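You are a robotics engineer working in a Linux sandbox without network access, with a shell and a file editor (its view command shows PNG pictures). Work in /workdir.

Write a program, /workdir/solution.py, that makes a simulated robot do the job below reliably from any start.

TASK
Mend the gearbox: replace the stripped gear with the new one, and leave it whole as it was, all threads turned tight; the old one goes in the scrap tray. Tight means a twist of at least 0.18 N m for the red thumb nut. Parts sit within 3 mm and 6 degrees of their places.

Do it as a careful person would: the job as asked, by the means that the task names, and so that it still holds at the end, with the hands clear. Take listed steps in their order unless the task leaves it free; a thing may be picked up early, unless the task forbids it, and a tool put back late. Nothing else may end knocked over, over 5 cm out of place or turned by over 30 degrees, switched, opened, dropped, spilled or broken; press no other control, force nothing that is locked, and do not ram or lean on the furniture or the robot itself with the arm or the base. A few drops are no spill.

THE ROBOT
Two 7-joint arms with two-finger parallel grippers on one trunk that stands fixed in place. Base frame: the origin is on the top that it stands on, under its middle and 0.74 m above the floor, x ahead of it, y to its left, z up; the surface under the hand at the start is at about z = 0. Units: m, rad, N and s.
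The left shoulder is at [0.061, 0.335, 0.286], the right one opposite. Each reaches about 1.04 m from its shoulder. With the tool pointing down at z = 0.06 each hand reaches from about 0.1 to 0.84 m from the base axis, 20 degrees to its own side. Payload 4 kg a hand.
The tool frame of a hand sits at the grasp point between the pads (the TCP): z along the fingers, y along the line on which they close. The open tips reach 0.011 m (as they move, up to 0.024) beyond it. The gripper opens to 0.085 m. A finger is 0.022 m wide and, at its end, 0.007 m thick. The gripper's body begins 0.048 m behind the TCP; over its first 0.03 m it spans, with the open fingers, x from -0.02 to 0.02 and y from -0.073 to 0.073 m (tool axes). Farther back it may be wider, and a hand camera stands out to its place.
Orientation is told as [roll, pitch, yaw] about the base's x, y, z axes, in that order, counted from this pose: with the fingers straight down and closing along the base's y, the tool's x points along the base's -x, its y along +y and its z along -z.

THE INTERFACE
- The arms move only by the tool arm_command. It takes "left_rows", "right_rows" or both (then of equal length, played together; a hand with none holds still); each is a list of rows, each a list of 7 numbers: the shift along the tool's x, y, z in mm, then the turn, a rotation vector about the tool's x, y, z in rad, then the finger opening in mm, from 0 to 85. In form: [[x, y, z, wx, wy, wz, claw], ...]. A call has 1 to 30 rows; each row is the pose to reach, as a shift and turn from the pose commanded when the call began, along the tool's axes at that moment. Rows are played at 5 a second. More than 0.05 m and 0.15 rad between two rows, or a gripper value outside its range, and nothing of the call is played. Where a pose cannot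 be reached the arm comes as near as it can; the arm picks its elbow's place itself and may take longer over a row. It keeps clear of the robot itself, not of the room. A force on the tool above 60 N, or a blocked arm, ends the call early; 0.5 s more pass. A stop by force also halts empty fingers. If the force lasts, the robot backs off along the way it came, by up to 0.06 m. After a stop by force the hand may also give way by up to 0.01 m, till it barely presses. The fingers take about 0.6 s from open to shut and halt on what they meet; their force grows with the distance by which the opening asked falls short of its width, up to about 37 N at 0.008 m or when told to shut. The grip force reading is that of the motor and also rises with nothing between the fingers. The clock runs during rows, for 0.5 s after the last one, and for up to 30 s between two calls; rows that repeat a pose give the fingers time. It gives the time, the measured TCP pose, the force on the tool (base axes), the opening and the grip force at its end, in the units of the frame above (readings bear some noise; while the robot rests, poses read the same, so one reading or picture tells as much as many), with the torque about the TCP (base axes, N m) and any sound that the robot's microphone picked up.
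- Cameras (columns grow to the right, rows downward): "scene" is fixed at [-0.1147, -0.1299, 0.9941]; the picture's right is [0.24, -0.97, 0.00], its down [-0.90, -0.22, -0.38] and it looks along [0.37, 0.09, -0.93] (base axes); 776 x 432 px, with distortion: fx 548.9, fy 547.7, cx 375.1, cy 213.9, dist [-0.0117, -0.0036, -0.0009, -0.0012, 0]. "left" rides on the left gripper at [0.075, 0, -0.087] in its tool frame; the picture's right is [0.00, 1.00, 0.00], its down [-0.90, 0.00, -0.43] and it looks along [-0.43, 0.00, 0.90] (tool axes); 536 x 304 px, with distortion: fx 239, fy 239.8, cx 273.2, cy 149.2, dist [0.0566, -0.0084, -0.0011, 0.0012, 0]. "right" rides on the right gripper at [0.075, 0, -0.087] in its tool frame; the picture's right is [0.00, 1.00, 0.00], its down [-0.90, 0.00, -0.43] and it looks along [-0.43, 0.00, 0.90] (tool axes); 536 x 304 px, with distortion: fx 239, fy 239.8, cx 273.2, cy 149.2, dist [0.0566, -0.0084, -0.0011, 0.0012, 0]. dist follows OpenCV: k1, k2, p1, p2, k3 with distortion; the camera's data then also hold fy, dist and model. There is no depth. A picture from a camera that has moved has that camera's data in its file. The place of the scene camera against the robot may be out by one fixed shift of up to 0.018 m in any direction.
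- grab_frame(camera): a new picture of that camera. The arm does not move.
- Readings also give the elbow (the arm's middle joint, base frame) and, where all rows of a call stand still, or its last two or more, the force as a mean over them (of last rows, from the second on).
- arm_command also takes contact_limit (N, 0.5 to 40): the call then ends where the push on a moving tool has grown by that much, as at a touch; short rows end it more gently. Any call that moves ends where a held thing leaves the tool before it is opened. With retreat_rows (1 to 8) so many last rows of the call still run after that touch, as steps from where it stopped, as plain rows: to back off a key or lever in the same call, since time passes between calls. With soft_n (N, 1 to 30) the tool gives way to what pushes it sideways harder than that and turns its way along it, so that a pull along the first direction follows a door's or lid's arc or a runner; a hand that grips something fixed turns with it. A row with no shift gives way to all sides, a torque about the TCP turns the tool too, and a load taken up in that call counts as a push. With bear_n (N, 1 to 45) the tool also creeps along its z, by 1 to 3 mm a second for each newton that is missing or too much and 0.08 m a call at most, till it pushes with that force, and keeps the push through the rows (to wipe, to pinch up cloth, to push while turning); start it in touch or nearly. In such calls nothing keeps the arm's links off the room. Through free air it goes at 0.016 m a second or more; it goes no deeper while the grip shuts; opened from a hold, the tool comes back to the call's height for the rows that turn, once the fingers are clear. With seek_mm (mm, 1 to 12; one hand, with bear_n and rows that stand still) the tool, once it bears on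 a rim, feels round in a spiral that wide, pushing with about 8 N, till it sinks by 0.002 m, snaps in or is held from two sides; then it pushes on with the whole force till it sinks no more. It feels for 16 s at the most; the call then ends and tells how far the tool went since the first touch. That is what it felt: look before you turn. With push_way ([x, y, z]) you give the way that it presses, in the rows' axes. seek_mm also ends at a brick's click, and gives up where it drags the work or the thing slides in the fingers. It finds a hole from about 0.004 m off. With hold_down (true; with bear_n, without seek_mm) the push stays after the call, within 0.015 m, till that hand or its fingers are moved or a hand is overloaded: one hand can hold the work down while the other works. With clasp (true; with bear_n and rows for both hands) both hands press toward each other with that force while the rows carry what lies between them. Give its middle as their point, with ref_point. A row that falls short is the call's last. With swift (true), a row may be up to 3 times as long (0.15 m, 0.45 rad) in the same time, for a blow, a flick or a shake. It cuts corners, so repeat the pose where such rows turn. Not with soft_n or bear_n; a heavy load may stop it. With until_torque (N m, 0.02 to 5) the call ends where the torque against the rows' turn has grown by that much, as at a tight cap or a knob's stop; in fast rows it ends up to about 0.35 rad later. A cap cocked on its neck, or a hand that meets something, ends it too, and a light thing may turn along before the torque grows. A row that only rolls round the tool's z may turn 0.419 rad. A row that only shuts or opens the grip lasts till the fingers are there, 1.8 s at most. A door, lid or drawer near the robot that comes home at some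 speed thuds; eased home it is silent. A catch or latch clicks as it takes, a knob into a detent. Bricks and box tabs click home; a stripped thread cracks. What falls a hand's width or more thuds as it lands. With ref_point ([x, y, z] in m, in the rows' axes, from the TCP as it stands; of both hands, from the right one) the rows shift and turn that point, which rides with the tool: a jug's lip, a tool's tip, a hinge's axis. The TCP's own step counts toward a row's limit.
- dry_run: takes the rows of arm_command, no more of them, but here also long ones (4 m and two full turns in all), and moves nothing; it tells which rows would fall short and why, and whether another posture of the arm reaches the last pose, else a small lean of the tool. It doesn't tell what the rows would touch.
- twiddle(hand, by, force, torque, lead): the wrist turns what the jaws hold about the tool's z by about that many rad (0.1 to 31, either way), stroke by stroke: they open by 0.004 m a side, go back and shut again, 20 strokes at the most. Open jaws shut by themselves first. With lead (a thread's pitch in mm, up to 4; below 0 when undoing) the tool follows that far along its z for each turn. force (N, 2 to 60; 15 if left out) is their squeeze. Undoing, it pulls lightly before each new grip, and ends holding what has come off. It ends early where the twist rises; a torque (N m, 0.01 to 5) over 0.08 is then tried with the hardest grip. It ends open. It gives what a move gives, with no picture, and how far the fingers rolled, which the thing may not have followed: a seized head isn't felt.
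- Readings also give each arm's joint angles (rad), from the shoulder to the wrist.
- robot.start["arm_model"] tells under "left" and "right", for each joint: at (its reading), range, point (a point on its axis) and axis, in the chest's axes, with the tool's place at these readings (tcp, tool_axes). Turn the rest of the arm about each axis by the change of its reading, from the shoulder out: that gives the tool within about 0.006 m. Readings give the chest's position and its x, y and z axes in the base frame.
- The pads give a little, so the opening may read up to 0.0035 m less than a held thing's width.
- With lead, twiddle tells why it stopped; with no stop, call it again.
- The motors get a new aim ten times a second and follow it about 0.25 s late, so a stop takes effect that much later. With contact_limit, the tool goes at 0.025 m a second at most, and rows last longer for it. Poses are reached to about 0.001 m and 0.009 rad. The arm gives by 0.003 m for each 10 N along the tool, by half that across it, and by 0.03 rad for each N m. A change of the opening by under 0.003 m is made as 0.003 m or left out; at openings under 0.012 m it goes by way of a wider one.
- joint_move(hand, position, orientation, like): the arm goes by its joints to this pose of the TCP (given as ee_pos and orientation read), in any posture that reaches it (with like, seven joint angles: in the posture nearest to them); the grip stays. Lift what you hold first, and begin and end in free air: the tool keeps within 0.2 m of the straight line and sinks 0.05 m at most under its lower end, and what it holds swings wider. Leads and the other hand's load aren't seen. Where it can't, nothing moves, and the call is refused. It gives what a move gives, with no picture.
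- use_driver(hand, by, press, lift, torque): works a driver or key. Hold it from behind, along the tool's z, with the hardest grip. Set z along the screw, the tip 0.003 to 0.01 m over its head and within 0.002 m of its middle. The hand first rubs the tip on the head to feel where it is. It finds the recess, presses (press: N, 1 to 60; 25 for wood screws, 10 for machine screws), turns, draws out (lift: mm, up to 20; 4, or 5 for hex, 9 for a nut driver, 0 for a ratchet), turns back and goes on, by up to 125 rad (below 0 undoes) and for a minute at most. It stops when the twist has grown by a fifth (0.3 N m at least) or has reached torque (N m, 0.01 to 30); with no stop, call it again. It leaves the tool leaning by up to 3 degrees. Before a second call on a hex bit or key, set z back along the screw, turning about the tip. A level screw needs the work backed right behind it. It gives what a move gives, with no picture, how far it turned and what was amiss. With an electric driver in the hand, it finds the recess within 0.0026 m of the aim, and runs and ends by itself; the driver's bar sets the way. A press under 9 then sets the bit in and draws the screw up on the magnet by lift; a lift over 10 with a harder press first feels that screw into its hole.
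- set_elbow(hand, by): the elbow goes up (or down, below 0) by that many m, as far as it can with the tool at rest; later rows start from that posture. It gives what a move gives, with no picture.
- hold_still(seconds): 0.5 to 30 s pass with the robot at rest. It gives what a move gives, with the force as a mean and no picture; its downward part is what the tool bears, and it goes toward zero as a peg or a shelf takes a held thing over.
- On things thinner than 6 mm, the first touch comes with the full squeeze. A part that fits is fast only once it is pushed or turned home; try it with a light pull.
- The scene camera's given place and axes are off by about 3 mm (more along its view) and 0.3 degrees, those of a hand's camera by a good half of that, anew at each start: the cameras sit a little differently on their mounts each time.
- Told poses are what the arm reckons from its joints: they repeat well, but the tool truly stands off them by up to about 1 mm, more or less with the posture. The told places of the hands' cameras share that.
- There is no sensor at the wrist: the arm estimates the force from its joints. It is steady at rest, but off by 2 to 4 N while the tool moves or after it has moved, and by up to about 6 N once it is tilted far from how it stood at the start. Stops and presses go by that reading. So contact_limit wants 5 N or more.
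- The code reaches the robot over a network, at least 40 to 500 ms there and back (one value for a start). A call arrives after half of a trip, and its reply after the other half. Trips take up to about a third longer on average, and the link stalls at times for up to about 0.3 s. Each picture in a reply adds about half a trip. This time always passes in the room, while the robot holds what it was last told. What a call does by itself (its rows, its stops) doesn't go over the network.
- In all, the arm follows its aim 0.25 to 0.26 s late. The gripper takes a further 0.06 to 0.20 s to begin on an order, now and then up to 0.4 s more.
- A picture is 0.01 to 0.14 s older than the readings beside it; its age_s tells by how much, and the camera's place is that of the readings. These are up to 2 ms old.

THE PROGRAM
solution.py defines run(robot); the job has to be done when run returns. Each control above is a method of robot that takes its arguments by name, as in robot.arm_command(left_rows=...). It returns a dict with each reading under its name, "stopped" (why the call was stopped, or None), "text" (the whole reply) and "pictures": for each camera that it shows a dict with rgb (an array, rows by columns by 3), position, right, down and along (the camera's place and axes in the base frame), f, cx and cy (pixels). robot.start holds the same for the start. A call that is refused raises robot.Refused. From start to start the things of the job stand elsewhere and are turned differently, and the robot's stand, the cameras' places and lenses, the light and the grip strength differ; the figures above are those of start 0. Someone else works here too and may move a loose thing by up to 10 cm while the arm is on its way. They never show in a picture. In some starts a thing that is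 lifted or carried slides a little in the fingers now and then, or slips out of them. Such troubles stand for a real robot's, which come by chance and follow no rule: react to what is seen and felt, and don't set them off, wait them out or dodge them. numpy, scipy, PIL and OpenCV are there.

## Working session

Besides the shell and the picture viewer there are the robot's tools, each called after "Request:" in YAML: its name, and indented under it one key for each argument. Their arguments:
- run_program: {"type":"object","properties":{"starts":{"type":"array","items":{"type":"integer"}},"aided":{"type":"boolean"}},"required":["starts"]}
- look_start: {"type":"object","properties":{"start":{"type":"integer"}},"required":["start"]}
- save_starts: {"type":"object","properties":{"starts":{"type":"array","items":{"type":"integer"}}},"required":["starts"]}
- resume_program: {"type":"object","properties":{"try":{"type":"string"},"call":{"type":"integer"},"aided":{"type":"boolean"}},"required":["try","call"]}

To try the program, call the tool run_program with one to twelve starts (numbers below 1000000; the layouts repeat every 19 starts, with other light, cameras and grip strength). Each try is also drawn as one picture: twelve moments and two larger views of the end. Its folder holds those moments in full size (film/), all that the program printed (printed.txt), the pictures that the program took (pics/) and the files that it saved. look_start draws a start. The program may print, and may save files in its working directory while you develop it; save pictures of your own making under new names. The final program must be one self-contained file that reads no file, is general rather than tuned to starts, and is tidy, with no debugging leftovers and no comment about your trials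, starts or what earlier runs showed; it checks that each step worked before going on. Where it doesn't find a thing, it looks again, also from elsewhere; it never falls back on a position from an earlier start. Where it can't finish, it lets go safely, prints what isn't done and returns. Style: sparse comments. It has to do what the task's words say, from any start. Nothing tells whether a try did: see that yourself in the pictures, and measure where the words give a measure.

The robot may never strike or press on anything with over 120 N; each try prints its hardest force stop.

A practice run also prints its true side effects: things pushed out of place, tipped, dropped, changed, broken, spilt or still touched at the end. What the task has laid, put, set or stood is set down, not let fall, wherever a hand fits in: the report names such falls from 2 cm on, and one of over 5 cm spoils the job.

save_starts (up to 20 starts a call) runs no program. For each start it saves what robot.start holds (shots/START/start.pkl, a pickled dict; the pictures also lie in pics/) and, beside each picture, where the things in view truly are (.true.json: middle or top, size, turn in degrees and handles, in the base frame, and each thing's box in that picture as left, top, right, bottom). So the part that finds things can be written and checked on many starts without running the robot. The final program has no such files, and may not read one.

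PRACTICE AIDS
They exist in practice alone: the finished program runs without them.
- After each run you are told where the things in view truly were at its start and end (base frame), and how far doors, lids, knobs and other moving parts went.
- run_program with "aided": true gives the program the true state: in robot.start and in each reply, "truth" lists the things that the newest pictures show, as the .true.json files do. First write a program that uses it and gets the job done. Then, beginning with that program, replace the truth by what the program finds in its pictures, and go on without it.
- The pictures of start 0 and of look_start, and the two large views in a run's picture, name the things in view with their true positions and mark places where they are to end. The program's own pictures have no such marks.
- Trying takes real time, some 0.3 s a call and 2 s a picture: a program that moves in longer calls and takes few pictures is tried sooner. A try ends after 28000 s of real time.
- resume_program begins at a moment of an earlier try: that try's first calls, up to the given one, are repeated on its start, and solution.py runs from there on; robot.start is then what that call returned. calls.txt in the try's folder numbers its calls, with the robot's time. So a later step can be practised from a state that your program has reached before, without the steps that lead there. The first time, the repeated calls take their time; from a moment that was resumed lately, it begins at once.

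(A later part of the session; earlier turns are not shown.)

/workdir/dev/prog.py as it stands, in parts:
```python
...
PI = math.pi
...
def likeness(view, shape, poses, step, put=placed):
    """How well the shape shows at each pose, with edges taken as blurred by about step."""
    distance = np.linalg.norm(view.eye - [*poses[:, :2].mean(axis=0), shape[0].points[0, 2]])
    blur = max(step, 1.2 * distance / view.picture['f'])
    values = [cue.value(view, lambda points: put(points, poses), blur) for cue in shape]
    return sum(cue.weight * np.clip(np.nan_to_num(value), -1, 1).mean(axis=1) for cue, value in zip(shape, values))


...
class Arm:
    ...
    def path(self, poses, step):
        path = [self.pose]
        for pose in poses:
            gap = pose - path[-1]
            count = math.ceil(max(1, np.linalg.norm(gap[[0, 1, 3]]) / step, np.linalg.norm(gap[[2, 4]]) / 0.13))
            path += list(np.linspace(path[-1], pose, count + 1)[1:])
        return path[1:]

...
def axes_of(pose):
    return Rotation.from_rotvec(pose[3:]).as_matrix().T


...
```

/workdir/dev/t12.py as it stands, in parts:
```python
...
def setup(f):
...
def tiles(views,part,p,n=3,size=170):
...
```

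Request:
run_program:
  starts: [1,3,7,12,16,18]
  aided: true

```text
start 1: the program ran to its end; ended at 1128 s after 620 calls; force stops 0; side effects: none; picture: runs/038_start1/film.png
truly, at the start (base frame, m): steel pinion middle [0.19, -0.057, 0.024], turned -77.0 degrees; drive gear middle [0.19, -0.122, 0.024], turned -84.0 degrees; new gear middle [0.088, -0.241, 0.01], turned 110.0 degrees; gearbox cover middle [0.19, -0.095, 0.028], turned -90.0 degrees; red thumb nut middle [0.19, -0.027, 0.05], turned -90.0 degrees; red thumb nut middle [0.19, -0.163, 0.05], turned -90.0 degrees; stripped gear middle [0.19, -0.084, 0.024], turned -90.0 degrees; scrap tray top [0.197, -0.302, 0.004], turned -82.0 degrees; leaflet middle [0.524, -0.705, 0.133], turned -90.0 degrees; leaflet middle [0.438, -0.198, 0.133], turned -83.0 degrees; red card box lid flap middle [0.362, -0.705, 0.002], turned to 0.0 degrees (shut 90.0, open 0.0); red card box left lid wing middle [0.292, -0.608, 0.002], turned to 0.0 degrees (shut 90.0, open 0.0); red card box lid middle [0.29, -0.705, 0.002], turned to -0.0 degrees (shut 90.0, open 0.0); red card box left back ear middle [0.212, -0.598, 0.002], turned to 0.0 degrees (shut 90.0, open 0.0); red card box right lid wing middle [0.292, -0.802, 0.002], turned to 0.0 degrees (shut 90.0, open 0.0); red card box back wall middle [0.213, -0.705, 0.002], turned to -0.0 degrees (shut 90.0, open 0.0)
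truly, at the end (base frame, m): steel pinion middle [0.19, -0.057, 0.024], turned -80.0 degrees; drive gear middle [0.19, -0.122, 0.024], turned -86.0 degrees; new gear middle [0.19, -0.084, 0.024], turned -19.0 degrees; gearbox cover middle [0.19, -0.095, 0.027], turned -89.0 degrees; red thumb nut middle [0.19, -0.027, 0.05], turned -62.0 degrees; red thumb nut middle [0.19, -0.163, 0.05], turned -72.0 degrees; stripped gear middle [0.195, -0.314, 0.014], turned -78.0 degrees; scrap tray top [0.197, -0.302, 0.004], turned -82.0 degrees; red card box back wall middle [0.213, -0.705, 0.002], turned to -0.0 degrees (shut 90.0, open 0.0); red card box lid middle [0.29, -0.705, 0.002], turned to -0.0 degrees (shut 90.0, open 0.0); red card box middle [0.131, -0.705, 0.002], turned -90.0 degrees; red card box left back ear middle [0.212, -0.598, 0.002], turned to 0.0 degrees (shut 90.0, open 0.0); red card box right back ear middle [0.212, -0.812, 0.002], turned to 0.0 degrees (shut 90.0, open 0.0); red card box left lid wing middle [0.292, -0.608, 0.002], turned to 0.0 degrees (shut 90.0, open 0.0); leaflet middle [0.439, -0.198, 0.133], turned -84.0 degrees; red card box right lid wing middle [0.292, -0.802, 0.002], turned to 0.0 degrees (shut 90.0, open 0.0)
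truly, parts that move: red card box lid flap turns from 90 (shut) to 0 (open) degrees: 0 at the start, 0 to 0 on the way, 0 at the end; red card box left lid wing turns from 90 (shut) to 0 (open) degrees: 0 at the start, 0 to 0 on the way, 0 at the end; red card box lid turns from 90 (shut) to 0 (open) degrees: -0 at the start, -0 to -0 on the way, -0 at the end; red card box left back ear turns from 90 (shut) to 0 (open) degrees: 0 at the start, 0 to 0 on the way, 0 at the end; red card box right lid wing turns from 90 (shut) to 0 (open) degrees: 0 at the start, 0 to 0 on the way, 0 at the end; red card box back wall turns from 90 (shut) to 0 (open) degrees: -0 at the start, -0 to -0 on the way, -0 at the end; red card box right back ear turns from 90 (shut) to 0 (open) degrees: 0 at the start, 0 to 0 on the way, 0 at the end; red card box left side turns from 90 (shut) to 0 (open) degrees: 0 at the start, 0 to 0 on the way, 0 at the end
test drop; trying again
test drop; trying again
test drop; trying again
The gearbox is mended.
elbow y max 0.348 cpu 55

start 3: the program ran to its end; ended at 700 s after 415 calls; force stops 0; side effects: none; picture: runs/038_start3/film.png
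truly, at the start (base frame, m): steel pinion middle [0.14, -0.007, 0.024], turned -77.0 degrees; drive gear middle [0.14, -0.072, 0.024], turned -84.0 degrees; new gear middle [0.226, -0.08, 0.01], turned -94.0 degrees; gearbox cover middle [0.14, -0.045, 0.028], turned -90.0 degrees; red thumb nut middle [0.14, 0.023, 0.05], turned -90.0 degrees; red thumb nut middle [0.14, -0.113, 0.05], turned -90.0 degrees; stripped gear middle [0.14, -0.034, 0.024], turned -90.0 degrees; scrap tray top [0.022, -0.186, 0.004], turned -124.0 degrees; leaflet middle [0.474, -0.655, 0.133], turned -90.0 degrees; leaflet middle [0.388, -0.049, 0.133], turned -83.0 degrees; red card box lid flap middle [0.312, -0.655, 0.002], turned to 0.0 degrees (shut 90.0, open 0.0); red card box left lid wing middle [0.242, -0.558, 0.002], turned to 0.0 degrees (shut 90.0, open 0.0); red card box lid middle [0.24, -0.655, 0.002], turned to -0.0 degrees (shut 90.0, open 0.0)
truly, at the end (base frame, m): steel pinion middle [0.14, -0.007, 0.024], turned -77.0 degrees; drive gear middle [0.14, -0.072, 0.024], turned -86.0 degrees; new gear middle [0.212, -0.075, 0.01], turned -103.0 degrees; gearbox cover middle [0.204, -0.176, 0.016], turned -135.0 degrees; red thumb nut middle [0.22, -0.01, 0.008], turned -51.0 degrees; red thumb nut middle [0.16, 0.08, 0.008], turned -96.0 degrees; stripped gear middle [0.14, -0.034, 0.024], turned -89.0 degrees; scrap tray top [0.022, -0.186, 0.004], turned -124.0 degrees; leaflet middle [0.392, -0.048, 0.133], turned -83.0 degrees; red card box lid middle [0.24, -0.655, 0.002], turned to -0.0 degrees (shut 90.0, open 0.0); red card box right lid wing middle [0.242, -0.752, 0.002], turned to 0.0 degrees (shut 90.0, open 0.0); leaflet middle [0.474, -0.655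, 0.133], turned -90.0 degrees; red card box back wall middle [0.163, -0.655, 0.002], turned to -0.0 degrees (shut 90.0, open 0.0); red card box right back ear middle [0.162, -0.762, 0.002], turned to 0.0 degrees (shut 90.0, open 0.0); red card box lid flap middle [0.312, -0.655, 0.002], turned to 0.0 degrees (shut 90.0, open 0.0); red card box left lid wing middle [0.242, -0.558, 0.002], turned to 0.0 degrees (shut 90.0, open 0.0)
truly, parts that move: red card box lid flap turns from 90 (shut) to 0 (open) degrees: 0 at the start, 0 to 0 on the way, 0 at the end; red card box left lid wing turns from 90 (shut) to 0 (open) degrees: 0 at the start, 0 to 0 on the way, 0 at the end; red card box lid turns from 90 (shut) to 0 (open) degrees: -0 at the start, -0 to -0 on the way, -0 at the end; red card box right back ear turns from 90 (shut) to 0 (open) degrees: 0 at the start, 0 to 0 on the way, 0 at the end; red card box right side turns from 90 (shut) to 0 (open) degrees: 0 at the start, 0 to 0 on the way, 0 at the end; red card box left side turns from 90 (shut) to 0 (open) degrees: 0 at the start, 0 to 0 on the way, 0 at the end; red card box right lid wing turns from 90 (shut) to 0 (open) degrees: 0 at the start, 0 to 0 on the way, 0 at the end; red card box back wall turns from 90 (shut) to 0 (open) degrees: -0 at the start, -0 to -0 on the way, -0 at the end
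test drop; trying again
Stopped: the cover cannot be stood upright. Not done: taking the cover off, finding the stripped gear, scrapping the stripped gear, fitting the new gear, putting the cover on, tightening the first nut, tightening the second nut.
elbow y max 0.3461 cpu 57

start 7: the program ran to its end; ended at 1183 s after 641 calls; force stops 0; side effects: none; picture: runs/038_start7/film.png
truly, at the start (base frame, m): steel pinion middle [0.14, -0.007, 0.024], turned -77.0 degrees; drive gear middle [0.14, -0.072, 0.024], turned -84.0 degrees; new gear middle [0.107, 0.109, 0.01], turned 15.0 degrees; gearbox cover middle [0.14, -0.045, 0.028], turned -90.0 degrees; red thumb nut middle [0.14, 0.023, 0.05], turned -90.0 degrees; red thumb nut middle [0.14, -0.113, 0.05], turned -90.0 degrees; stripped gear middle [0.14, -0.034, 0.024], turned -90.0 degrees; scrap tray top [0.029, -0.182, 0.004], turned -103.0 degrees; leaflet middle [0.32, 0.057, 0.133], turned -80.0 degrees
truly, at the end (base frame, m): steel pinion middle [0.14, -0.007, 0.024], turned -77.0 degrees; drive gear middle [0.14, -0.073, 0.024], turned -83.0 degrees; new gear middle [0.14, -0.035, 0.024], turned 41.0 degrees; gearbox cover middle [0.14, -0.045, 0.027], turned -90.0 degrees; red thumb nut middle [0.14, 0.023, 0.05], turned -66.0 degrees; red thumb nut middle [0.14, -0.113, 0.05], turned -76.0 degrees; stripped gear middle [0.03, -0.185, 0.014], turned -157.0 degrees; scrap tray top [0.029, -0.182, 0.004], turned -103.0 degrees; leaflet middle [0.32, 0.057, 0.133], turned -80.0 degrees; red card box lid middle [0.24, -0.655, 0.002], turned to -0.0 degrees (shut 90.0, open 0.0); red card box right lid wing middle [0.242, -0.752, 0.002], turned to 0.0 degrees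 (shut 90.0, open 0.0); leaflet middle [0.474, -0.655, 0.133], turned -90.0 degrees; red card box back wall middle [0.163, -0.655, 0.002], turned to -0.0 degrees (shut 90.0, open 0.0); red card box right back ear middle [0.162, -0.762, 0.002], turned to 0.0 degrees (shut 90.0, open 0.0); red card box lid flap middle [0.312, -0.655, 0.002], turned to 0.0 degrees (shut 90.0, open 0.0); red card box left lid wing middle [0.242, -0.558, 0.002], turned to 0.0 degrees (shut 90.0, open 0.0)
truly, parts that move: red card box lid turns from 90 (shut) to 0 (open) degrees: -0 at the start, -0 to -0 on the way, -0 at the end; red card box lid flap turns from 90 (shut) to 0 (open) degrees: 0 at the start, 0 to 0 on the way, 0 at the end; red card box left lid wing turns from 90 (shut) to 0 (open) degrees: 0 at the start, 0 to 0 on the way, 0 at the end; red card box left back ear turns from 90 (shut) to 0 (open) degrees: 0 at the start, 0 to 0 on the way, 0 at the end; red card box left side turns from 90 (shut) to 0 (open) degrees: 0 at the start, 0 to 0 on the way, 0 at the end; red card box back wall turns from 90 (shut) to 0 (open) degrees: -0 at the start, -0 to -0 on the way, -0 at the end; red card box right lid wing turns from 90 (shut) to 0 (open) degrees: 0 at the start, 0 to 0 on the way, 0 at the end; red card box right back ear turns from 90 (shut) to 0 (open) degrees: 0 at the start, 0 to 0 on the way, 0 at the end
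test drop; trying again
test drop; trying again
test drop; trying again
The gearbox is mended.
elbow y max 0.346 cpu 57

start 12: the program ran to its end; ended at 1155 s after 653 calls; force stops 0; side effects: none; picture: runs/038_start12/film.png
truly, at the start (base frame, m): steel pinion middle [0.14, -0.007, 0.024], turned -77.0 degrees; drive gear middle [0.14, -0.072, 0.024], turned -84.0 degrees; gearbox cover middle [0.14, -0.045, 0.028], turned -90.0 degrees; red thumb nut middle [0.14, 0.023, 0.05], turned -90.0 degrees; red thumb nut middle [0.14, -0.113, 0.05], turned -90.0 degrees; stripped gear middle [0.14, -0.034, 0.024], turned -90.0 degrees; scrap tray top [-0.003, -0.153, 0.004], turned -128.0 degrees; leaflet middle [0.304, -0.137, 0.133], turned -88.0 degrees
truly, at the end (base frame, m): steel pinion middle [0.14, -0.007, 0.024], turned -74.0 degrees; drive gear middle [0.14, -0.072, 0.024], turned -82.0 degrees; new gear middle [0.069, 0.173, 0.01], turned 120.0 degrees; gearbox cover middle [0.154, -0.046, 0.032], turned -90.0 degrees; red thumb nut middle [0.145, -0.175, 0.008], turned -89.0 degrees; red thumb nut middle [0.145, -0.219, 0.008], turned -87.0 degrees; stripped gear middle [0.14, -0.034, 0.024], turned -94.0 degrees; scrap tray top [-0.003, -0.153, 0.004], turned -128.0 degrees; leaflet middle [0.304, -0.137, 0.133], turned -88.0 degrees; red card box lid middle [0.24, -0.655, 0.002], turned to -0.0 degrees (shut 90.0, open 0.0); red card box right lid wing middle [0.242, -0.752, 0.002], turned to 0.0 degrees (shut 90.0, open 0.0); leaflet middle [0.474, -0.655, 0.133], turned -90.0 degrees; red card box back wall middle [0.163, -0.655, 0.002], turned to -0.0 degrees (shut 90.0, open 0.0); red card box right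 back ear middle [0.162, -0.762, 0.002], turned to 0.0 degrees (shut 90.0, open 0.0); red card box lid flap middle [0.312, -0.655, 0.002], turned to 0.0 degrees (shut 90.0, open 0.0); red card box left lid wing middle [0.242, -0.558, 0.002], turned to 0.0 degrees (shut 90.0, open 0.0)
truly, parts that move: red card box lid turns from 90 (shut) to 0 (open) degrees: -0 at the start, -0 to -0 on the way, -0 at the end; red card box back wall turns from 90 (shut) to 0 (open) degrees: -0 at the start, -0 to -0 on the way, -0 at the end; red card box lid flap turns from 90 (shut) to 0 (open) degrees: 0 at the start, 0 to 0 on the way, 0 at the end; red card box left lid wing turns from 90 (shut) to 0 (open) degrees: 0 at the start, 0 to 0 on the way, 0 at the end; red card box left back ear turns from 90 (shut) to 0 (open) degrees: 0 at the start, 0 to 0 on the way, 0 at the end; red card box left side turns from 90 (shut) to 0 (open) degrees: 0 at the start, 0 to 0 on the way, 0 at the end; red card box left front ear turns from 90 (shut) to 0 (open) degrees: -0 at the start, -0 to -0 on the way, -0 at the end; red card box right lid wing turns from 90 (shut) to 0 (open) degrees: 0 at the start, 0 to 0 on the way, 0 at the end
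test drop; trying again
the hand did not get where it was sent; trying again
Stopped: the cover cannot be stood upright. Not done: taking the cover off, finding the stripped gear, scrapping the stripped gear, fitting the new gear, putting the cover on, tightening the first nut, tightening the second nut.
elbow y max 0.348 cpu 147

start 16: the program ran to its end; ended at 1088 s after 578 calls; force stops 0; side effects: none; picture: runs/038_start16/film.png
truly, at the start (base frame, m): steel pinion middle [0.19, -0.057, 0.024], turned -77.0 degrees; drive gear middle [0.19, -0.122, 0.024], turned -84.0 degrees; new gear middle [0.158, 0.066, 0.01], turned -160.0 degrees; gearbox cover middle [0.19, -0.095, 0.028], turned -90.0 degrees; red thumb nut middle [0.19, -0.027, 0.05], turned -90.0 degrees; red thumb nut middle [0.19, -0.163, 0.05], turned -90.0 degrees; stripped gear middle [0.19, -0.084, 0.024], turned -90.0 degrees; scrap tray top [0.196, -0.304, 0.004], turned -100.0 degrees; leaflet middle [0.433, -0.069, 0.133], turned -108.0 degrees; leaflet middle [0.524, -0.705, 0.133], turned -90.0 degrees; red card box left lid wing middle [0.292, -0.608, 0.002], turned to 0.0 degrees (shut 90.0, open 0.0); red card box lid flap middle [0.362, -0.705, 0.002], turned to 0.0 degrees (shut 90.0, open 0.0); red card box lid middle [0.29, -0.705, 0.002], turned to -0.0 degrees (shut 90.0, open 0.0); red card box back wall middle [0.213, -0.705, 0.002], turned to -0.0 degrees (shut 90.0, open 0.0); red card box left side middle [0.131, -0.598, 0.002], turned to 0.0 degrees (shut 90.0, open 0.0); scrap tray middle [0.196, -0.304, 0.011], turned -100.0 degrees
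truly, at the end (base frame, m): steel pinion middle [0.19, -0.057, 0.024], turned -97.0 degrees; drive gear middle [0.19, -0.122, 0.024], turned -92.0 degrees; new gear middle [0.19, -0.084, 0.024], turned -180.0 degrees; gearbox cover middle [0.19, -0.096, 0.027], turned -90.0 degrees; red thumb nut middle [0.19, -0.027, 0.05], turned -56.0 degrees; red thumb nut middle [0.19, -0.163, 0.05], turned -76.0 degrees; stripped gear middle [0.2, -0.306, 0.014], turned -58.0 degrees; scrap tray top [0.196, -0.304, 0.004], turned -100.0 degrees; leaflet middle [0.433, -0.069, 0.133], turned -108.0 degrees; red card box back wall middle [0.213, -0.705, 0.002], turned to -0.0 degrees (shut 90.0, open 0.0); red card box lid middle [0.29, -0.705, 0.002], turned to -0.0 degrees (shut 90.0, open 0.0); red card box middle [0.131, -0.705, 0.002], turned -90.0 degrees; red card box left back ear middle [0.212, -0.598, 0.002], turned to 0.0 degrees (shut 90.0, open 0.0); red card box right back ear middle [0.212, -0.812, 0.002], turned to 0.0 degrees (shut 90.0, open 0.0); red card box left lid wing middle [0.292, -0.608, 0.002], turned to 0.0 degrees (shut 90.0, open 0.0); red card box right lid wing middle [0.292, -0.802, 0.002], turned to 0.0 degrees (shut 90.0, open 0.0)
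truly, parts that move: red card box left lid wing turns from 90 (shut) to 0 (open) degrees: 0 at the start, 0 to 0 on the way, 0 at the end; red card box lid flap turns from 90 (shut) to 0 (open) degrees: 0 at the start, 0 to 0 on the way, 0 at the end; red card box lid turns from 90 (shut) to 0 (open) degrees: -0 at the start, -0 to -0 on the way, -0 at the end; red card box back wall turns from 90 (shut) to 0 (open) degrees: -0 at the start, -0 to -0 on the way, -0 at the end; red card box left side turns from 90 (shut) to 0 (open) degrees: 0 at the start, 0 to 0 on the way, 0 at the end; red card box right back ear turns from 90 (shut) to 0 (open) degrees: 0 at the start, 0 to 0 on the way, 0 at the end; red card box right lid wing turns from 90 (shut) to 0 (open) degrees: 0 at the start, 0 to 0 on the way, 0 at the end; red card box left front ear turns from 90 (shut) to 0 (open) degrees: -0 at the start, -0 to -0 on the way, -0 at the end
test drop; trying again
the cover slipped out; trying again
the cover slipped out; trying again
test drop; trying again
test drop; trying again
The gearbox is mended.
elbow y max 0.3472 cpu 66

start 18: the program ran to its end; ended at 1316 s after 642 calls; force stops 0; side effects: none; picture: runs/038_start18/film.png
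truly, at the start (base frame, m): steel pinion middle [0.19, -0.007, 0.024], turned -77.0 degrees; drive gear middle [0.19, -0.072, 0.024], turned -84.0 degrees; new gear middle [0.131, 0.112, 0.01], turned 9.0 degrees; gearbox cover middle [0.19, -0.045, 0.028], turned -90.0 degrees; red thumb nut middle [0.19, 0.023, 0.05], turned -90.0 degrees; red thumb nut middle [0.19, -0.113, 0.05], turned -90.0 degrees; stripped gear middle [0.19, -0.034, 0.024], turned -90.0 degrees; scrap tray top [0.07, -0.139, 0.004], turned -61.0 degrees; leaflet middle [0.438, -0.115, 0.133], turned -80.0 degrees
truly, at the end (base frame, m): steel pinion middle [0.19, -0.007, 0.024], turned -78.0 degrees; drive gear middle [0.19, -0.072, 0.024], turned -84.0 degrees; new gear middle [0.19, -0.034, 0.024], turned -21.0 degrees; gearbox cover middle [0.19, -0.046, 0.027], turned -90.0 degrees; red thumb nut middle [0.19, 0.023, 0.05], turned -65.0 degrees; red thumb nut middle [0.19, -0.113, 0.05], turned -72.0 degrees; stripped gear middle [0.069, -0.141, 0.014], turned -89.0 degrees; scrap tray top [0.07, -0.139, 0.004], turned -61.0 degrees; leaflet middle [0.439, -0.115, 0.133], turned -80.0 degrees; red card box back wall middle [0.213, -0.655, 0.002], turned to -0.0 degrees (shut 90.0, open 0.0); red card box right back ear middle [0.212, -0.762, 0.002], turned to 0.0 degrees (shut 90.0, open 0.0); red card box lid middle [0.29, -0.655, 0.002], turned to -0.0 degrees (shut 90.0, open 0.0); red card box right lid wing middle [0.292, -0.752, 0.002], turned to 0.0 degrees (shut 90.0, open 0.0); red card box middle [0.131, -0.655, 0.002], turned -90.0 degrees; red card box right side middle [0.131, -0.762, 0.002], turned to 0.0 degrees (shut 90.0, open 0.0); red card box lid flap middle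 [0.362, -0.655, 0.002], turned to 0.0 degrees (shut 90.0, open 0.0)
truly, parts that move: red card box back wall turns from 90 (shut) to 0 (open) degrees: -0 at the start, -0 to -0 on the way, -0 at the end; red card box right back ear turns from 90 (shut) to 0 (open) degrees: 0 at the start, 0 to 0 on the way, 0 at the end; red card box lid turns from 90 (shut) to 0 (open) degrees: -0 at the start, -0 to -0 on the way, -0 at the end; red card box right lid wing turns from 90 (shut) to 0 (open) degrees: 0 at the start, 0 to 0 on the way, 0 at the end; red card box right side turns from 90 (shut) to 0 (open) degrees: 0 at the start, 0 to 0 on the way, 0 at the end; red card box lid flap turns from 90 (shut) to 0 (open) degrees: 0 at the start, 0 to 0 on the way, 0 at the end; red card box left back ear turns from 90 (shut) to 0 (open) degrees: 0 at the start, 0 to 0 on the way, 0 at the end; red card box left side turns from 90 (shut) to 0 (open) degrees: 0 at the start, 0 to 0 on the way, 0 at the end
test drop; trying again
test drop; trying again
test drop; trying again
The gearbox is mended.
elbow y max 0.3492 cpu 89
```

```bash
cd /workdir; cat dev/h.sh; N=60 dev/h.sh runs/038_start3 runs/038_start12 | cut -c1-200
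```

```text
#!/bin/bash
# recovery lines of runs
for r in "$@"; do echo "== $r"; grep -h "DROP\|HUNT\|HANDHOLD\|MISHAP\|TROUBLE\|Error\|REFUSED\|CHEAT\|leant" $r/log.txt | grep -v "test drop" | sed "s/np.float64//g; s/ cpu.*//; s/  */ /g; s/truth//; s/[][(),]//g; s/ az [-0-9]*//; s/\(\.[0-9][0-9][0-9]\)[0-9]/\1/g; s/ [0-9]* / /" | cut -c1-130 | head -${N:-45}; done
== runs/038_start3
177 DROP cover  0.164 -0.126 1.465 0.107 0. 
184 HUNT wide cover  0.266 -0.146 0.021 lean 10 score 0.87  0.266 -0.144 0.016 -84.0 0 err  0.9 -2.4 5.9
194 HUNT near cover  0.268 -0.144 0.042  lean 168 score 0.84  0.266 -0.144 0.016 -84.0 0 err  2.4 0. 26. 
199 HANDHOLD cover  0.268 -0.144 1.670 0.061 0.  open 0.076 last 0.0 cost 2.97 failed 0
214 HUNT near cover  0.268 -0.144 0.042 lean 168 score 0.84  0.266 -0.144 0.016 -84.0 0 err  2.5 -0.6 26.6
219 HANDHOLD cover  0.268 -0.144 1.667 0.061 0.  open 0.076 last 0.0 cost 3.00 failed 1
233 HUNT near cover  0.268 -0.144 0.041 lean 168 score 0.83  0.266 -0.144 0.016 -84.0 0 err  2.1 -0.1 25.8
238 HANDHOLD cover  0.268 -0.144 1.670 0.061 0.  open 0.076 last 0.0 cost 2.99 failed 2
252 HUNT near cover  0.268 -0.144 0.042  lean 168 score 0.85  0.266 -0.144 0.016 -84.0 0 err  2.3 0. 26. 
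257 HANDHOLD cover  0.269 -0.153 1.669 0.058 -0.52  open 0.076 last -0.52 cost 3.13 failed 3
284 HUNT near cover  0.268 -0.144 0.041 lean 169 score 0.84  0.266 -0.144 0.016 -84.0 0 err  2.3 -0.1 25.8
289 HANDHOLD cover  0.268 -0.144 1.669 0.061 0.  open 0.076 last 0.0 cost 2.99 failed 4
303 HUNT near cover  0.268 -0.144 0.042 lean 168 score 0.84  0.266 -0.144 0.016 -84.0 0 err  2.5 0. 26.3
308 HANDHOLD cover  0.267 -0.132 1.670 0.057 0.65  open 0.076 last 0.65 cost 3.18 failed 5
337 HUNT near cover  0.268 -0.144 0.042 lean 168 score 0.83  0.266 -0.144 0.016 -84.0 0 err  2.1 -0.4 26.1
342 HANDHOLD cover  0.269 -0.153 1.668 0.058 -0.52  open 0.076 last -0.52 cost 3.15 failed 6
369 HUNT near cover  0.268 -0.144 0.041 lean 168 score 0.84  0.266 -0.144 0.016 -84.0 0 err  2.3 0. 25.8
374 HANDHOLD cover  0.268 -0.144 1.670 0.061 0.  open 0.076 last 0.0 cost 2.99 failed 7
388 HUNT near cover  0.266 -0.144 0.016 lean 2 score 0.85  0.266 -0.144 0.016 -84.0 0 err 0.4 0. 0.7
389 HANDHOLD cover  0.265 -0.132 1.675 0.031 0.65  open 0.072 last 0.65 cost 0.24 failed 8
== runs/038_start12
176 DROP cover  0.145 -0.052 1.572 0.107 0. 
183 HUNT wide cover  0.157 -0.043 0.032 lean 6 score 0.72  0.155 -0.044 0.036 -87.0 13 err  2.5 1. -3.1
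194 HUNT near cover  0.156 -0.045 0.063 lean 175 score 0.69  0.155 -0.044 0.036 -87.0 13 err  1.5 -1. 27.8
197 HANDHOLD cover  0.156 -0.052 1.624 0.081 -0.39  open 0.072 last -0.39 cost 3.31 failed 0
222 HUNT near cover  0.157 -0.045 0.063 lean 176 score 0.68  0.155 -0.044 0.036 -87.0 13 err  2.5 -1. 27.2
225 HANDHOLD cover  0.157 -0.039 1.624 0.081 0.3  open 0.068 last 0.3 cost 3.31 failed 1
250 HUNT near cover  0.159 -0.047 0.058 lean 179 score 0.63  0.156 -0.047 0.032 -91.0 14 err  3.5 -0.6 26.1
257 HUNT wide cover  0.160 -0.049 0.051 lean 173 score 0.60  0.156 -0.047 0.032 -91.0 14 err  4.5 -2.2 19.5
266 HUNT near cover  0.160 -0.047 0.058 lean 177 score 0.62  0.156 -0.047 0.032 -91.0 14 err  4.2 -0. 26.2
266 HUNT wide cover  0.123 -0.066 0.039 lean 104 score 0.55  0.156 -0.047 0.032 -91.0 14 err -32.8 -19.2 7.9
276 HUNT near cover  0.160 -0.046 0.058 lean 176 score 0.79  0.156 -0.047 0.032 -91.0 14 err  4.2 0.1 26.2
279 HANDHOLD cover  0.160 -0.046 1.556 0.077 0.  open 0.072 last 0.0 cost 3.08 failed 2
293 HUNT near cover  0.159 -0.047 0.058 lean 178 score 0.64  0.156 -0.047 0.032 -91.0 14 err  3.9 -0.4 26.2
300 HUNT wide cover  0.159 -0.041 0.043 lean 173 score 0.62  0.156 -0.047 0.032 -91.0 14 err  3.8 5.6 11.6
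310 HUNT near cover  0.159 -0.048 0.058 lean 178 score 0.63  0.156 -0.047 0.032 -91.0 14 err  3.1 -1. 26.4
310 HUNT wide cover  0.160 -0.092 0.070 lean 11 score 0.51  0.156 -0.047 0.032 -91.0 14 err  4.9 -45.2 38.2
321 HUNT near cover  0.160 -0.046 0.057 lean 177 score 0.76  0.156 -0.047 0.032 -91.0 14 err  4.1 0.1 25.8
324 HANDHOLD cover  0.16 -0.056 1.554 0.074 -0.52  open 0.072 last -0.52 cost 3.25 failed 3
349 HUNT near cover  0.157 -0.048 0.059 lean 177 score 0.61  0.155 -0.048 0.032 -91.0 13 err  2.4 -0.3 27.2
356 HUNT wide cover  0.158 -0.041 0.044  lean 173 score 0.68  0.155 -0.048 0.032 -91.0 13 err  3.6 6.2 12. 
366 HUNT near cover  0.157 -0.047 0.058 lean 179 score 0.64  0.155 -0.048 0.032 -91.0 13 err  2.9 0.1 26.9
366 HUNT wide cover  0.160 -0.092 0.069 lean 10 score 0.53  0.155 -0.048 0.032 -91.0 13 err  5.1 -44.2 37.7
377 HUNT near cover  0.157 -0.047 0.058 lean 179 score 0.76  0.155 -0.048 0.032 -91.0 13 err  2.8 0.6 26.2
380 HANDHOLD cover  0.157 -0.047 1.562 0.077 0.  open 0.068 last 0.0 cost 3.14 failed 4
394 HUNT near cover  0.158 -0.047 0.058 lean 180 score 0.63  0.155 -0.048 0.032 -91.0 13 err  3. 0.6 26.5
401 HUNT wide cover  0.158 -0.04 0.040 lean 173 score 0.65  0.155 -0.048 0.032 -91.0 13 err 3.1 8. 8.8
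411 HUNT near cover  0.157 -0.048 0.059 lean 178 score 0.64  0.155 -0.048 0.032 -91.0 13 err  2.5 -0.1 27.4
411 HUNT wide cover  0.122 -0.067 0.039 lean 104 score 0.57  0.155 -0.048 0.032 -91.0 13 err -32.1 -19.2 7.4
421 HUNT near cover  0.159 -0.047 0.058 lean 175 score 0.75  0.155 -0.048 0.032 -91.0 13 err  4.1 1. 26.7
424 HANDHOLD cover  0.159 -0.056 1.558 0.075 -0.52  open 0.072 last -0.52 cost 3.22 failed 5
449 HUNT near cover  0.156 -0.047 0.059 lean 179 score 0.67  0.154 -0.048 0.032 -90.0 12 err  2.1 0.1 27.6
452 HANDHOLD cover  0.156 -0.055 1.572 0.077 -0.39  open 0.068 last -0.39 cost 3.26 failed 6
477 HUNT near cover  0.156 -0.047 0.033 lean 0 score 0.65  0.154 -0.048 0.032 -90.0 13 err 2.7 0.9 1.1
484 HUNT wide cover  0.156 -0.042 0.045 lean 174 score 0.70  0.154 -0.048 0.032 -90.0 13 err  2.9 5.9 13.2
494 HUNT near cover  0.156 -0.048 0.060 lean 179 score 0.66  0.154 -0.048 0.032 -90.0 13 err  2.3 0. 28.2
497 HANDHOLD cover  0.156 -0.042 1.570 0.078 0.3  open 0.068 last 0.3 cost 3.25 failed 7
522 HUNT near cover  0.157 -0.047 0.058 lean 176 score 0.67  0.154 -0.048 0.032 -90.0 13 err  3.8 0.6 26.9
525 HANDHOLD cover  0.157 -0.056 1.569 0.075 -0.52  open 0.072 last -0.52 cost 3.25 failed 8
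550 HUNT near cover  0.157 -0.047 0.059 lean 176 score 0.68  0.154 -0.047 0.032 -90.0 12 err  3.4 -0. 27.7
553 HANDHOLD cover  0.157 -0.041 1.572 0.077 0.3  open 0.072 last 0.3 cost 3.19 failed 9
579 HUNT near cover  0.157 -0.046 0.060 lean 174 score 0.67  0.154 -0.047 0.032 -90.0 12 err  3.5 0.2 28.4
582 HANDHOLD cover  0.157 -0.056 1.568 0.077 -0.52  open 0.072 last -0.52 cost 3.20 failed 10
608 HUNT near cover  0.158 -0.046 0.060 lean 170 score 0.68  0.154 -0.047 0.032 -90.0 12 err  4.6 0.9 28.3
611 HANDHOLD cover  0.158 -0.040 1.570 0.078 0.3  open 0.072 last 0.3 cost 3.07 failed 11
636 HUNT near cover  0.157 -0.046 0.059 lean 176 score 0.69  0.154 -0.047 0.032 -90.0 12 err  3.3 0.7 27.9
639 HANDHOLD cover  0.157 -0.055 1.570 0.076 -0.52  open 0.072 last -0.52 cost 3.22 failed 12
```

```bash
cd /workdir; cat dev/t12.py; ls runs/038_start3/*.pkl | head -3; python3 dev/t12.py '038_start3/hunt02*' '038_start12/hunt0[26]*' 2>&1 | tail
```

```text
"""Offline replay of saved hunts: python3 dev/t12.py 'glob' [pic]"""
import sys,glob,pickle,time,os
os.environ['OMP_NUM_THREADS']='1'; os.environ['OPENBLAS_NUM_THREADS']='1'
src=''.join(open('dev/p%d.py'%k).read() for k in (1,2,3)); exec(compile(src,'prog','exec'))
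cv2.setNumThreads(1)
np.set_printoptions(suppress=True,precision=1,linewidth=200)
class R: start={'left_ee_pos':[0.2,0,0.3],'left_orientation':[0,0,0],'left_gripper_width':0.085,'left_elbow':[0,0,0]}
def setup(f):
    d=pickle.load(open(f,'rb')); j=Job(R); j.bench.blocks=d['blocks']; j.mount,j.tint=d['mount'],d['tint']
    for p,(n,pose,astray) in zip(j.parts,d['parts']): p.pose,p.astray=pose,astray
    for p in j.parts:
        if p.name in d['blocks'] and not p.astray: p.base=d['blocks'][p.name][0][1]-p.height
    views=[]
    for pic,m in d['views']:
        v=View(pic,j.mount,j.tint); views.append(v)
        if 'leaflet' in d['blocks']:
            c=d['blocks']['leaflet'][0][0]; way=(c[3]-c[0])/np.linalg.norm(c[3]-c[0]); foot=[*((c[0]+c[1])/2+0.004*way),bearing(way)]
            face=grid(np.linspace(0,1,20),np.linspace(-0.5,0.5,20))[:,[0,1,0]]
            v.mask_out(placed(face*[LEAFLET_LEAN,LEAFLET_WIDTH,LEAFLET_HEIGHT],foot)[0])
        T=np.array([pic['right'],pic['down'],pic['along']]); Y=T[0]; X=-0.9*T[1]-0.43*T[2]; Z=np.cross(X,Y); tcp=np.array(pic['position'])-0.075*X+0.087*Z
        for s in (-1,1): v.mask_out(tcp+grid([-0.014,0.014],s*np.linspace(0.04,0.075,5),np.linspace(-0.04,0.014,9))@np.array([X,Y,Z]))
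    return d,j,[p for p in j.parts if p.name==d['part']][0],views
def tiles(views,part,p,n=3,size=170):
    out=[]; lever=np.linalg.norm(part.solid,axis=1).max()
    for v in views[:n]:
        P=p[:3]; u,w=v.project(P); r=1.6*lever*v.picture['f']/max((P-v.eye)@v.axes[2],0.05); h=size/2
        M=np.array([[r/h,0,u-r],[0,r/h,w-r]],np.float32)
        t=cv2.warpAffine(v.picture['rgb'][...,::-1].copy(),M,(size,size),flags=cv2.INTER_CUBIC|cv2.WARP_INVERSE_MAP)
        for x,y in zip(*v.project(posed(part.solid,p)[0])): cv2.circle(t,(int((x-u+r)*h/r),int((y-w+r)*h/r)),1,(0,255,255),-1)
        out.append(t)
    while len(out)<n: out.append(out[0]*0)
    return np.hstack(out)
def one(f):
    d,j,part,views=setup(f); t=time.time()
    p,s=j.hunt(part,views,d['middle'],d['span'],*d['not_at'])
    tr=d['truth'][0] if d['truth'] else ([0,0,0],0,-1)
    lean=np.degrees(np.arccos(axes_of(p)[2,2]))
    txt='%s %s %-10s lean %3.0f (%3s) err %s score %.2f (was %.2f) %.1fs'%(f[5:-4].replace('_start','_').replace('/hunt',' '),'wide' if np.max(d['span'])>0.1 else 'near',part.name[:10],lean,tr[2],(p[:3]-tr[0])*1000,s,d['score'],time.time()-t)
    T=tiles(views,part,p); cv2.putText(T,f[9:-4]+' %.2f'%s,(2,12),0,0.4,(255,255,255))
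    return txt,T
if __name__=='__main__':
    from multiprocessing import Pool
    files=sorted(sum([glob.glob('runs/'+g+'.pkl') for g in sys.argv[1:]],[]))
    with Pool(os.cpu_count()) as pool: res=pool.map(one,files,1)
    for t,_ in res: print(t)
    T=[x[1] for x in res][:24]
    while len(T)%3: T.append(T[0]*0)
    cv2.imwrite('pics/t.png',np.vstack([np.hstack(T[i:i+3]) for i in range(0,len(T),3)]))
runs/038_start3/hunt01.pkl
runs/038_start3/hunt02.pkl
runs/038_start3/hunt03.pkl
038_12 02 near cover      lean 176 ( 13) err [ 2.  -0.8 27.6] score 0.68 (was 0.69) 3.0s
038_12 06 near cover      lean 180 ( 14) err [ 3.3  0.1 26.8] score 0.62 (was 0.62) 3.1s
038_3 02 near cover      lean 168 (  0) err [ 2.4 -0.1 26.1] score 0.84 (was 0.84) 3.0s
```

```bash
cd /workdir; cat > dev/t14.py <<'E'
"""raw crops beside overlays + cue breakdown for the found pose and its mirror"""
import sys; sys.path.insert(0,'dev')
from t12 import *
rows=[]
for f in sys.argv[1:]:
    d,j,part,views=setup('runs/'+f+'.pkl'); p=d['pose']
    class N: solid=np.array([[0.08,0,0]])
    rows.append(np.hstack([tiles(views,N,p,size=260),tiles(views,part,p,n=2,size=260)]))
    ax=axes_of(p); q=np.array([*(p[:3]+0.028*ax[2]),*(Rotation.from_rotvec(p[3:])*Rotation.from_rotvec([PI,0,0])).as_rotvec()])
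    for name,pp in ('found',p),('mirror',q):
        print(f,name,[[round(float(likeness(v,[c],pp[None],0.0015,posed)[0]),2) for c in part.form] for v in views])
cv2.imwrite('pics/t.png',np.vstack(rows))
E
python3 dev/t14.py 038_start3/hunt02 038_start12/hunt02 038_start12/hunt06 035_start2/hunt01
```

```text
038_start3/hunt02 found [[0.08, 0.43, 0.0, 0.2], [0.25, 0.63, 0.11, 0.2], [0.24, 0.62, 0.06, 0.2]]
038_start3/hunt02 mirror [[0.04, 0.43, -0.0, 0.2], [0.26, 0.63, 0.05, 0.2], [0.29, 0.62, 0.0, 0.2]]
038_start12/hunt02 found [[0.04, 0.62, -0.0, 0.16], [0.26, 0.57, 0.07, 0.19], [0.05, 0.34, -0.01, 0.17]]
038_start12/hunt02 mirror [[0.01, 0.62, -0.0, 0.15], [0.22, 0.57, 0.02, 0.19], [-0.0, 0.34, 0.05, 0.16]]
038_start12/hunt06 found [[0.05, 0.52, 0.03, 0.18], [0.18, 0.48, 0.06, 0.19], [0.03, 0.27, 0.05, 0.19]]
038_start12/hunt06 mirror [[-0.02, 0.52, 0.0, 0.16], [0.13, 0.48, 0.0, 0.19], [-0.02, 0.27, 0.01, 0.19]]
035_start2/hunt01 found [[0.22, 0.57, 0.19, 0.16], [0.27, 0.62, 0.29, 0.16], [0.35, 0.43, 0.24, 0.15]]
035_start2/hunt01 mirror [[0.04, 0.57, 0.01, 0.16], [0.03, 0.62, 0.0, 0.16], [0.2, 0.43, 0.02, 0.15]]
```

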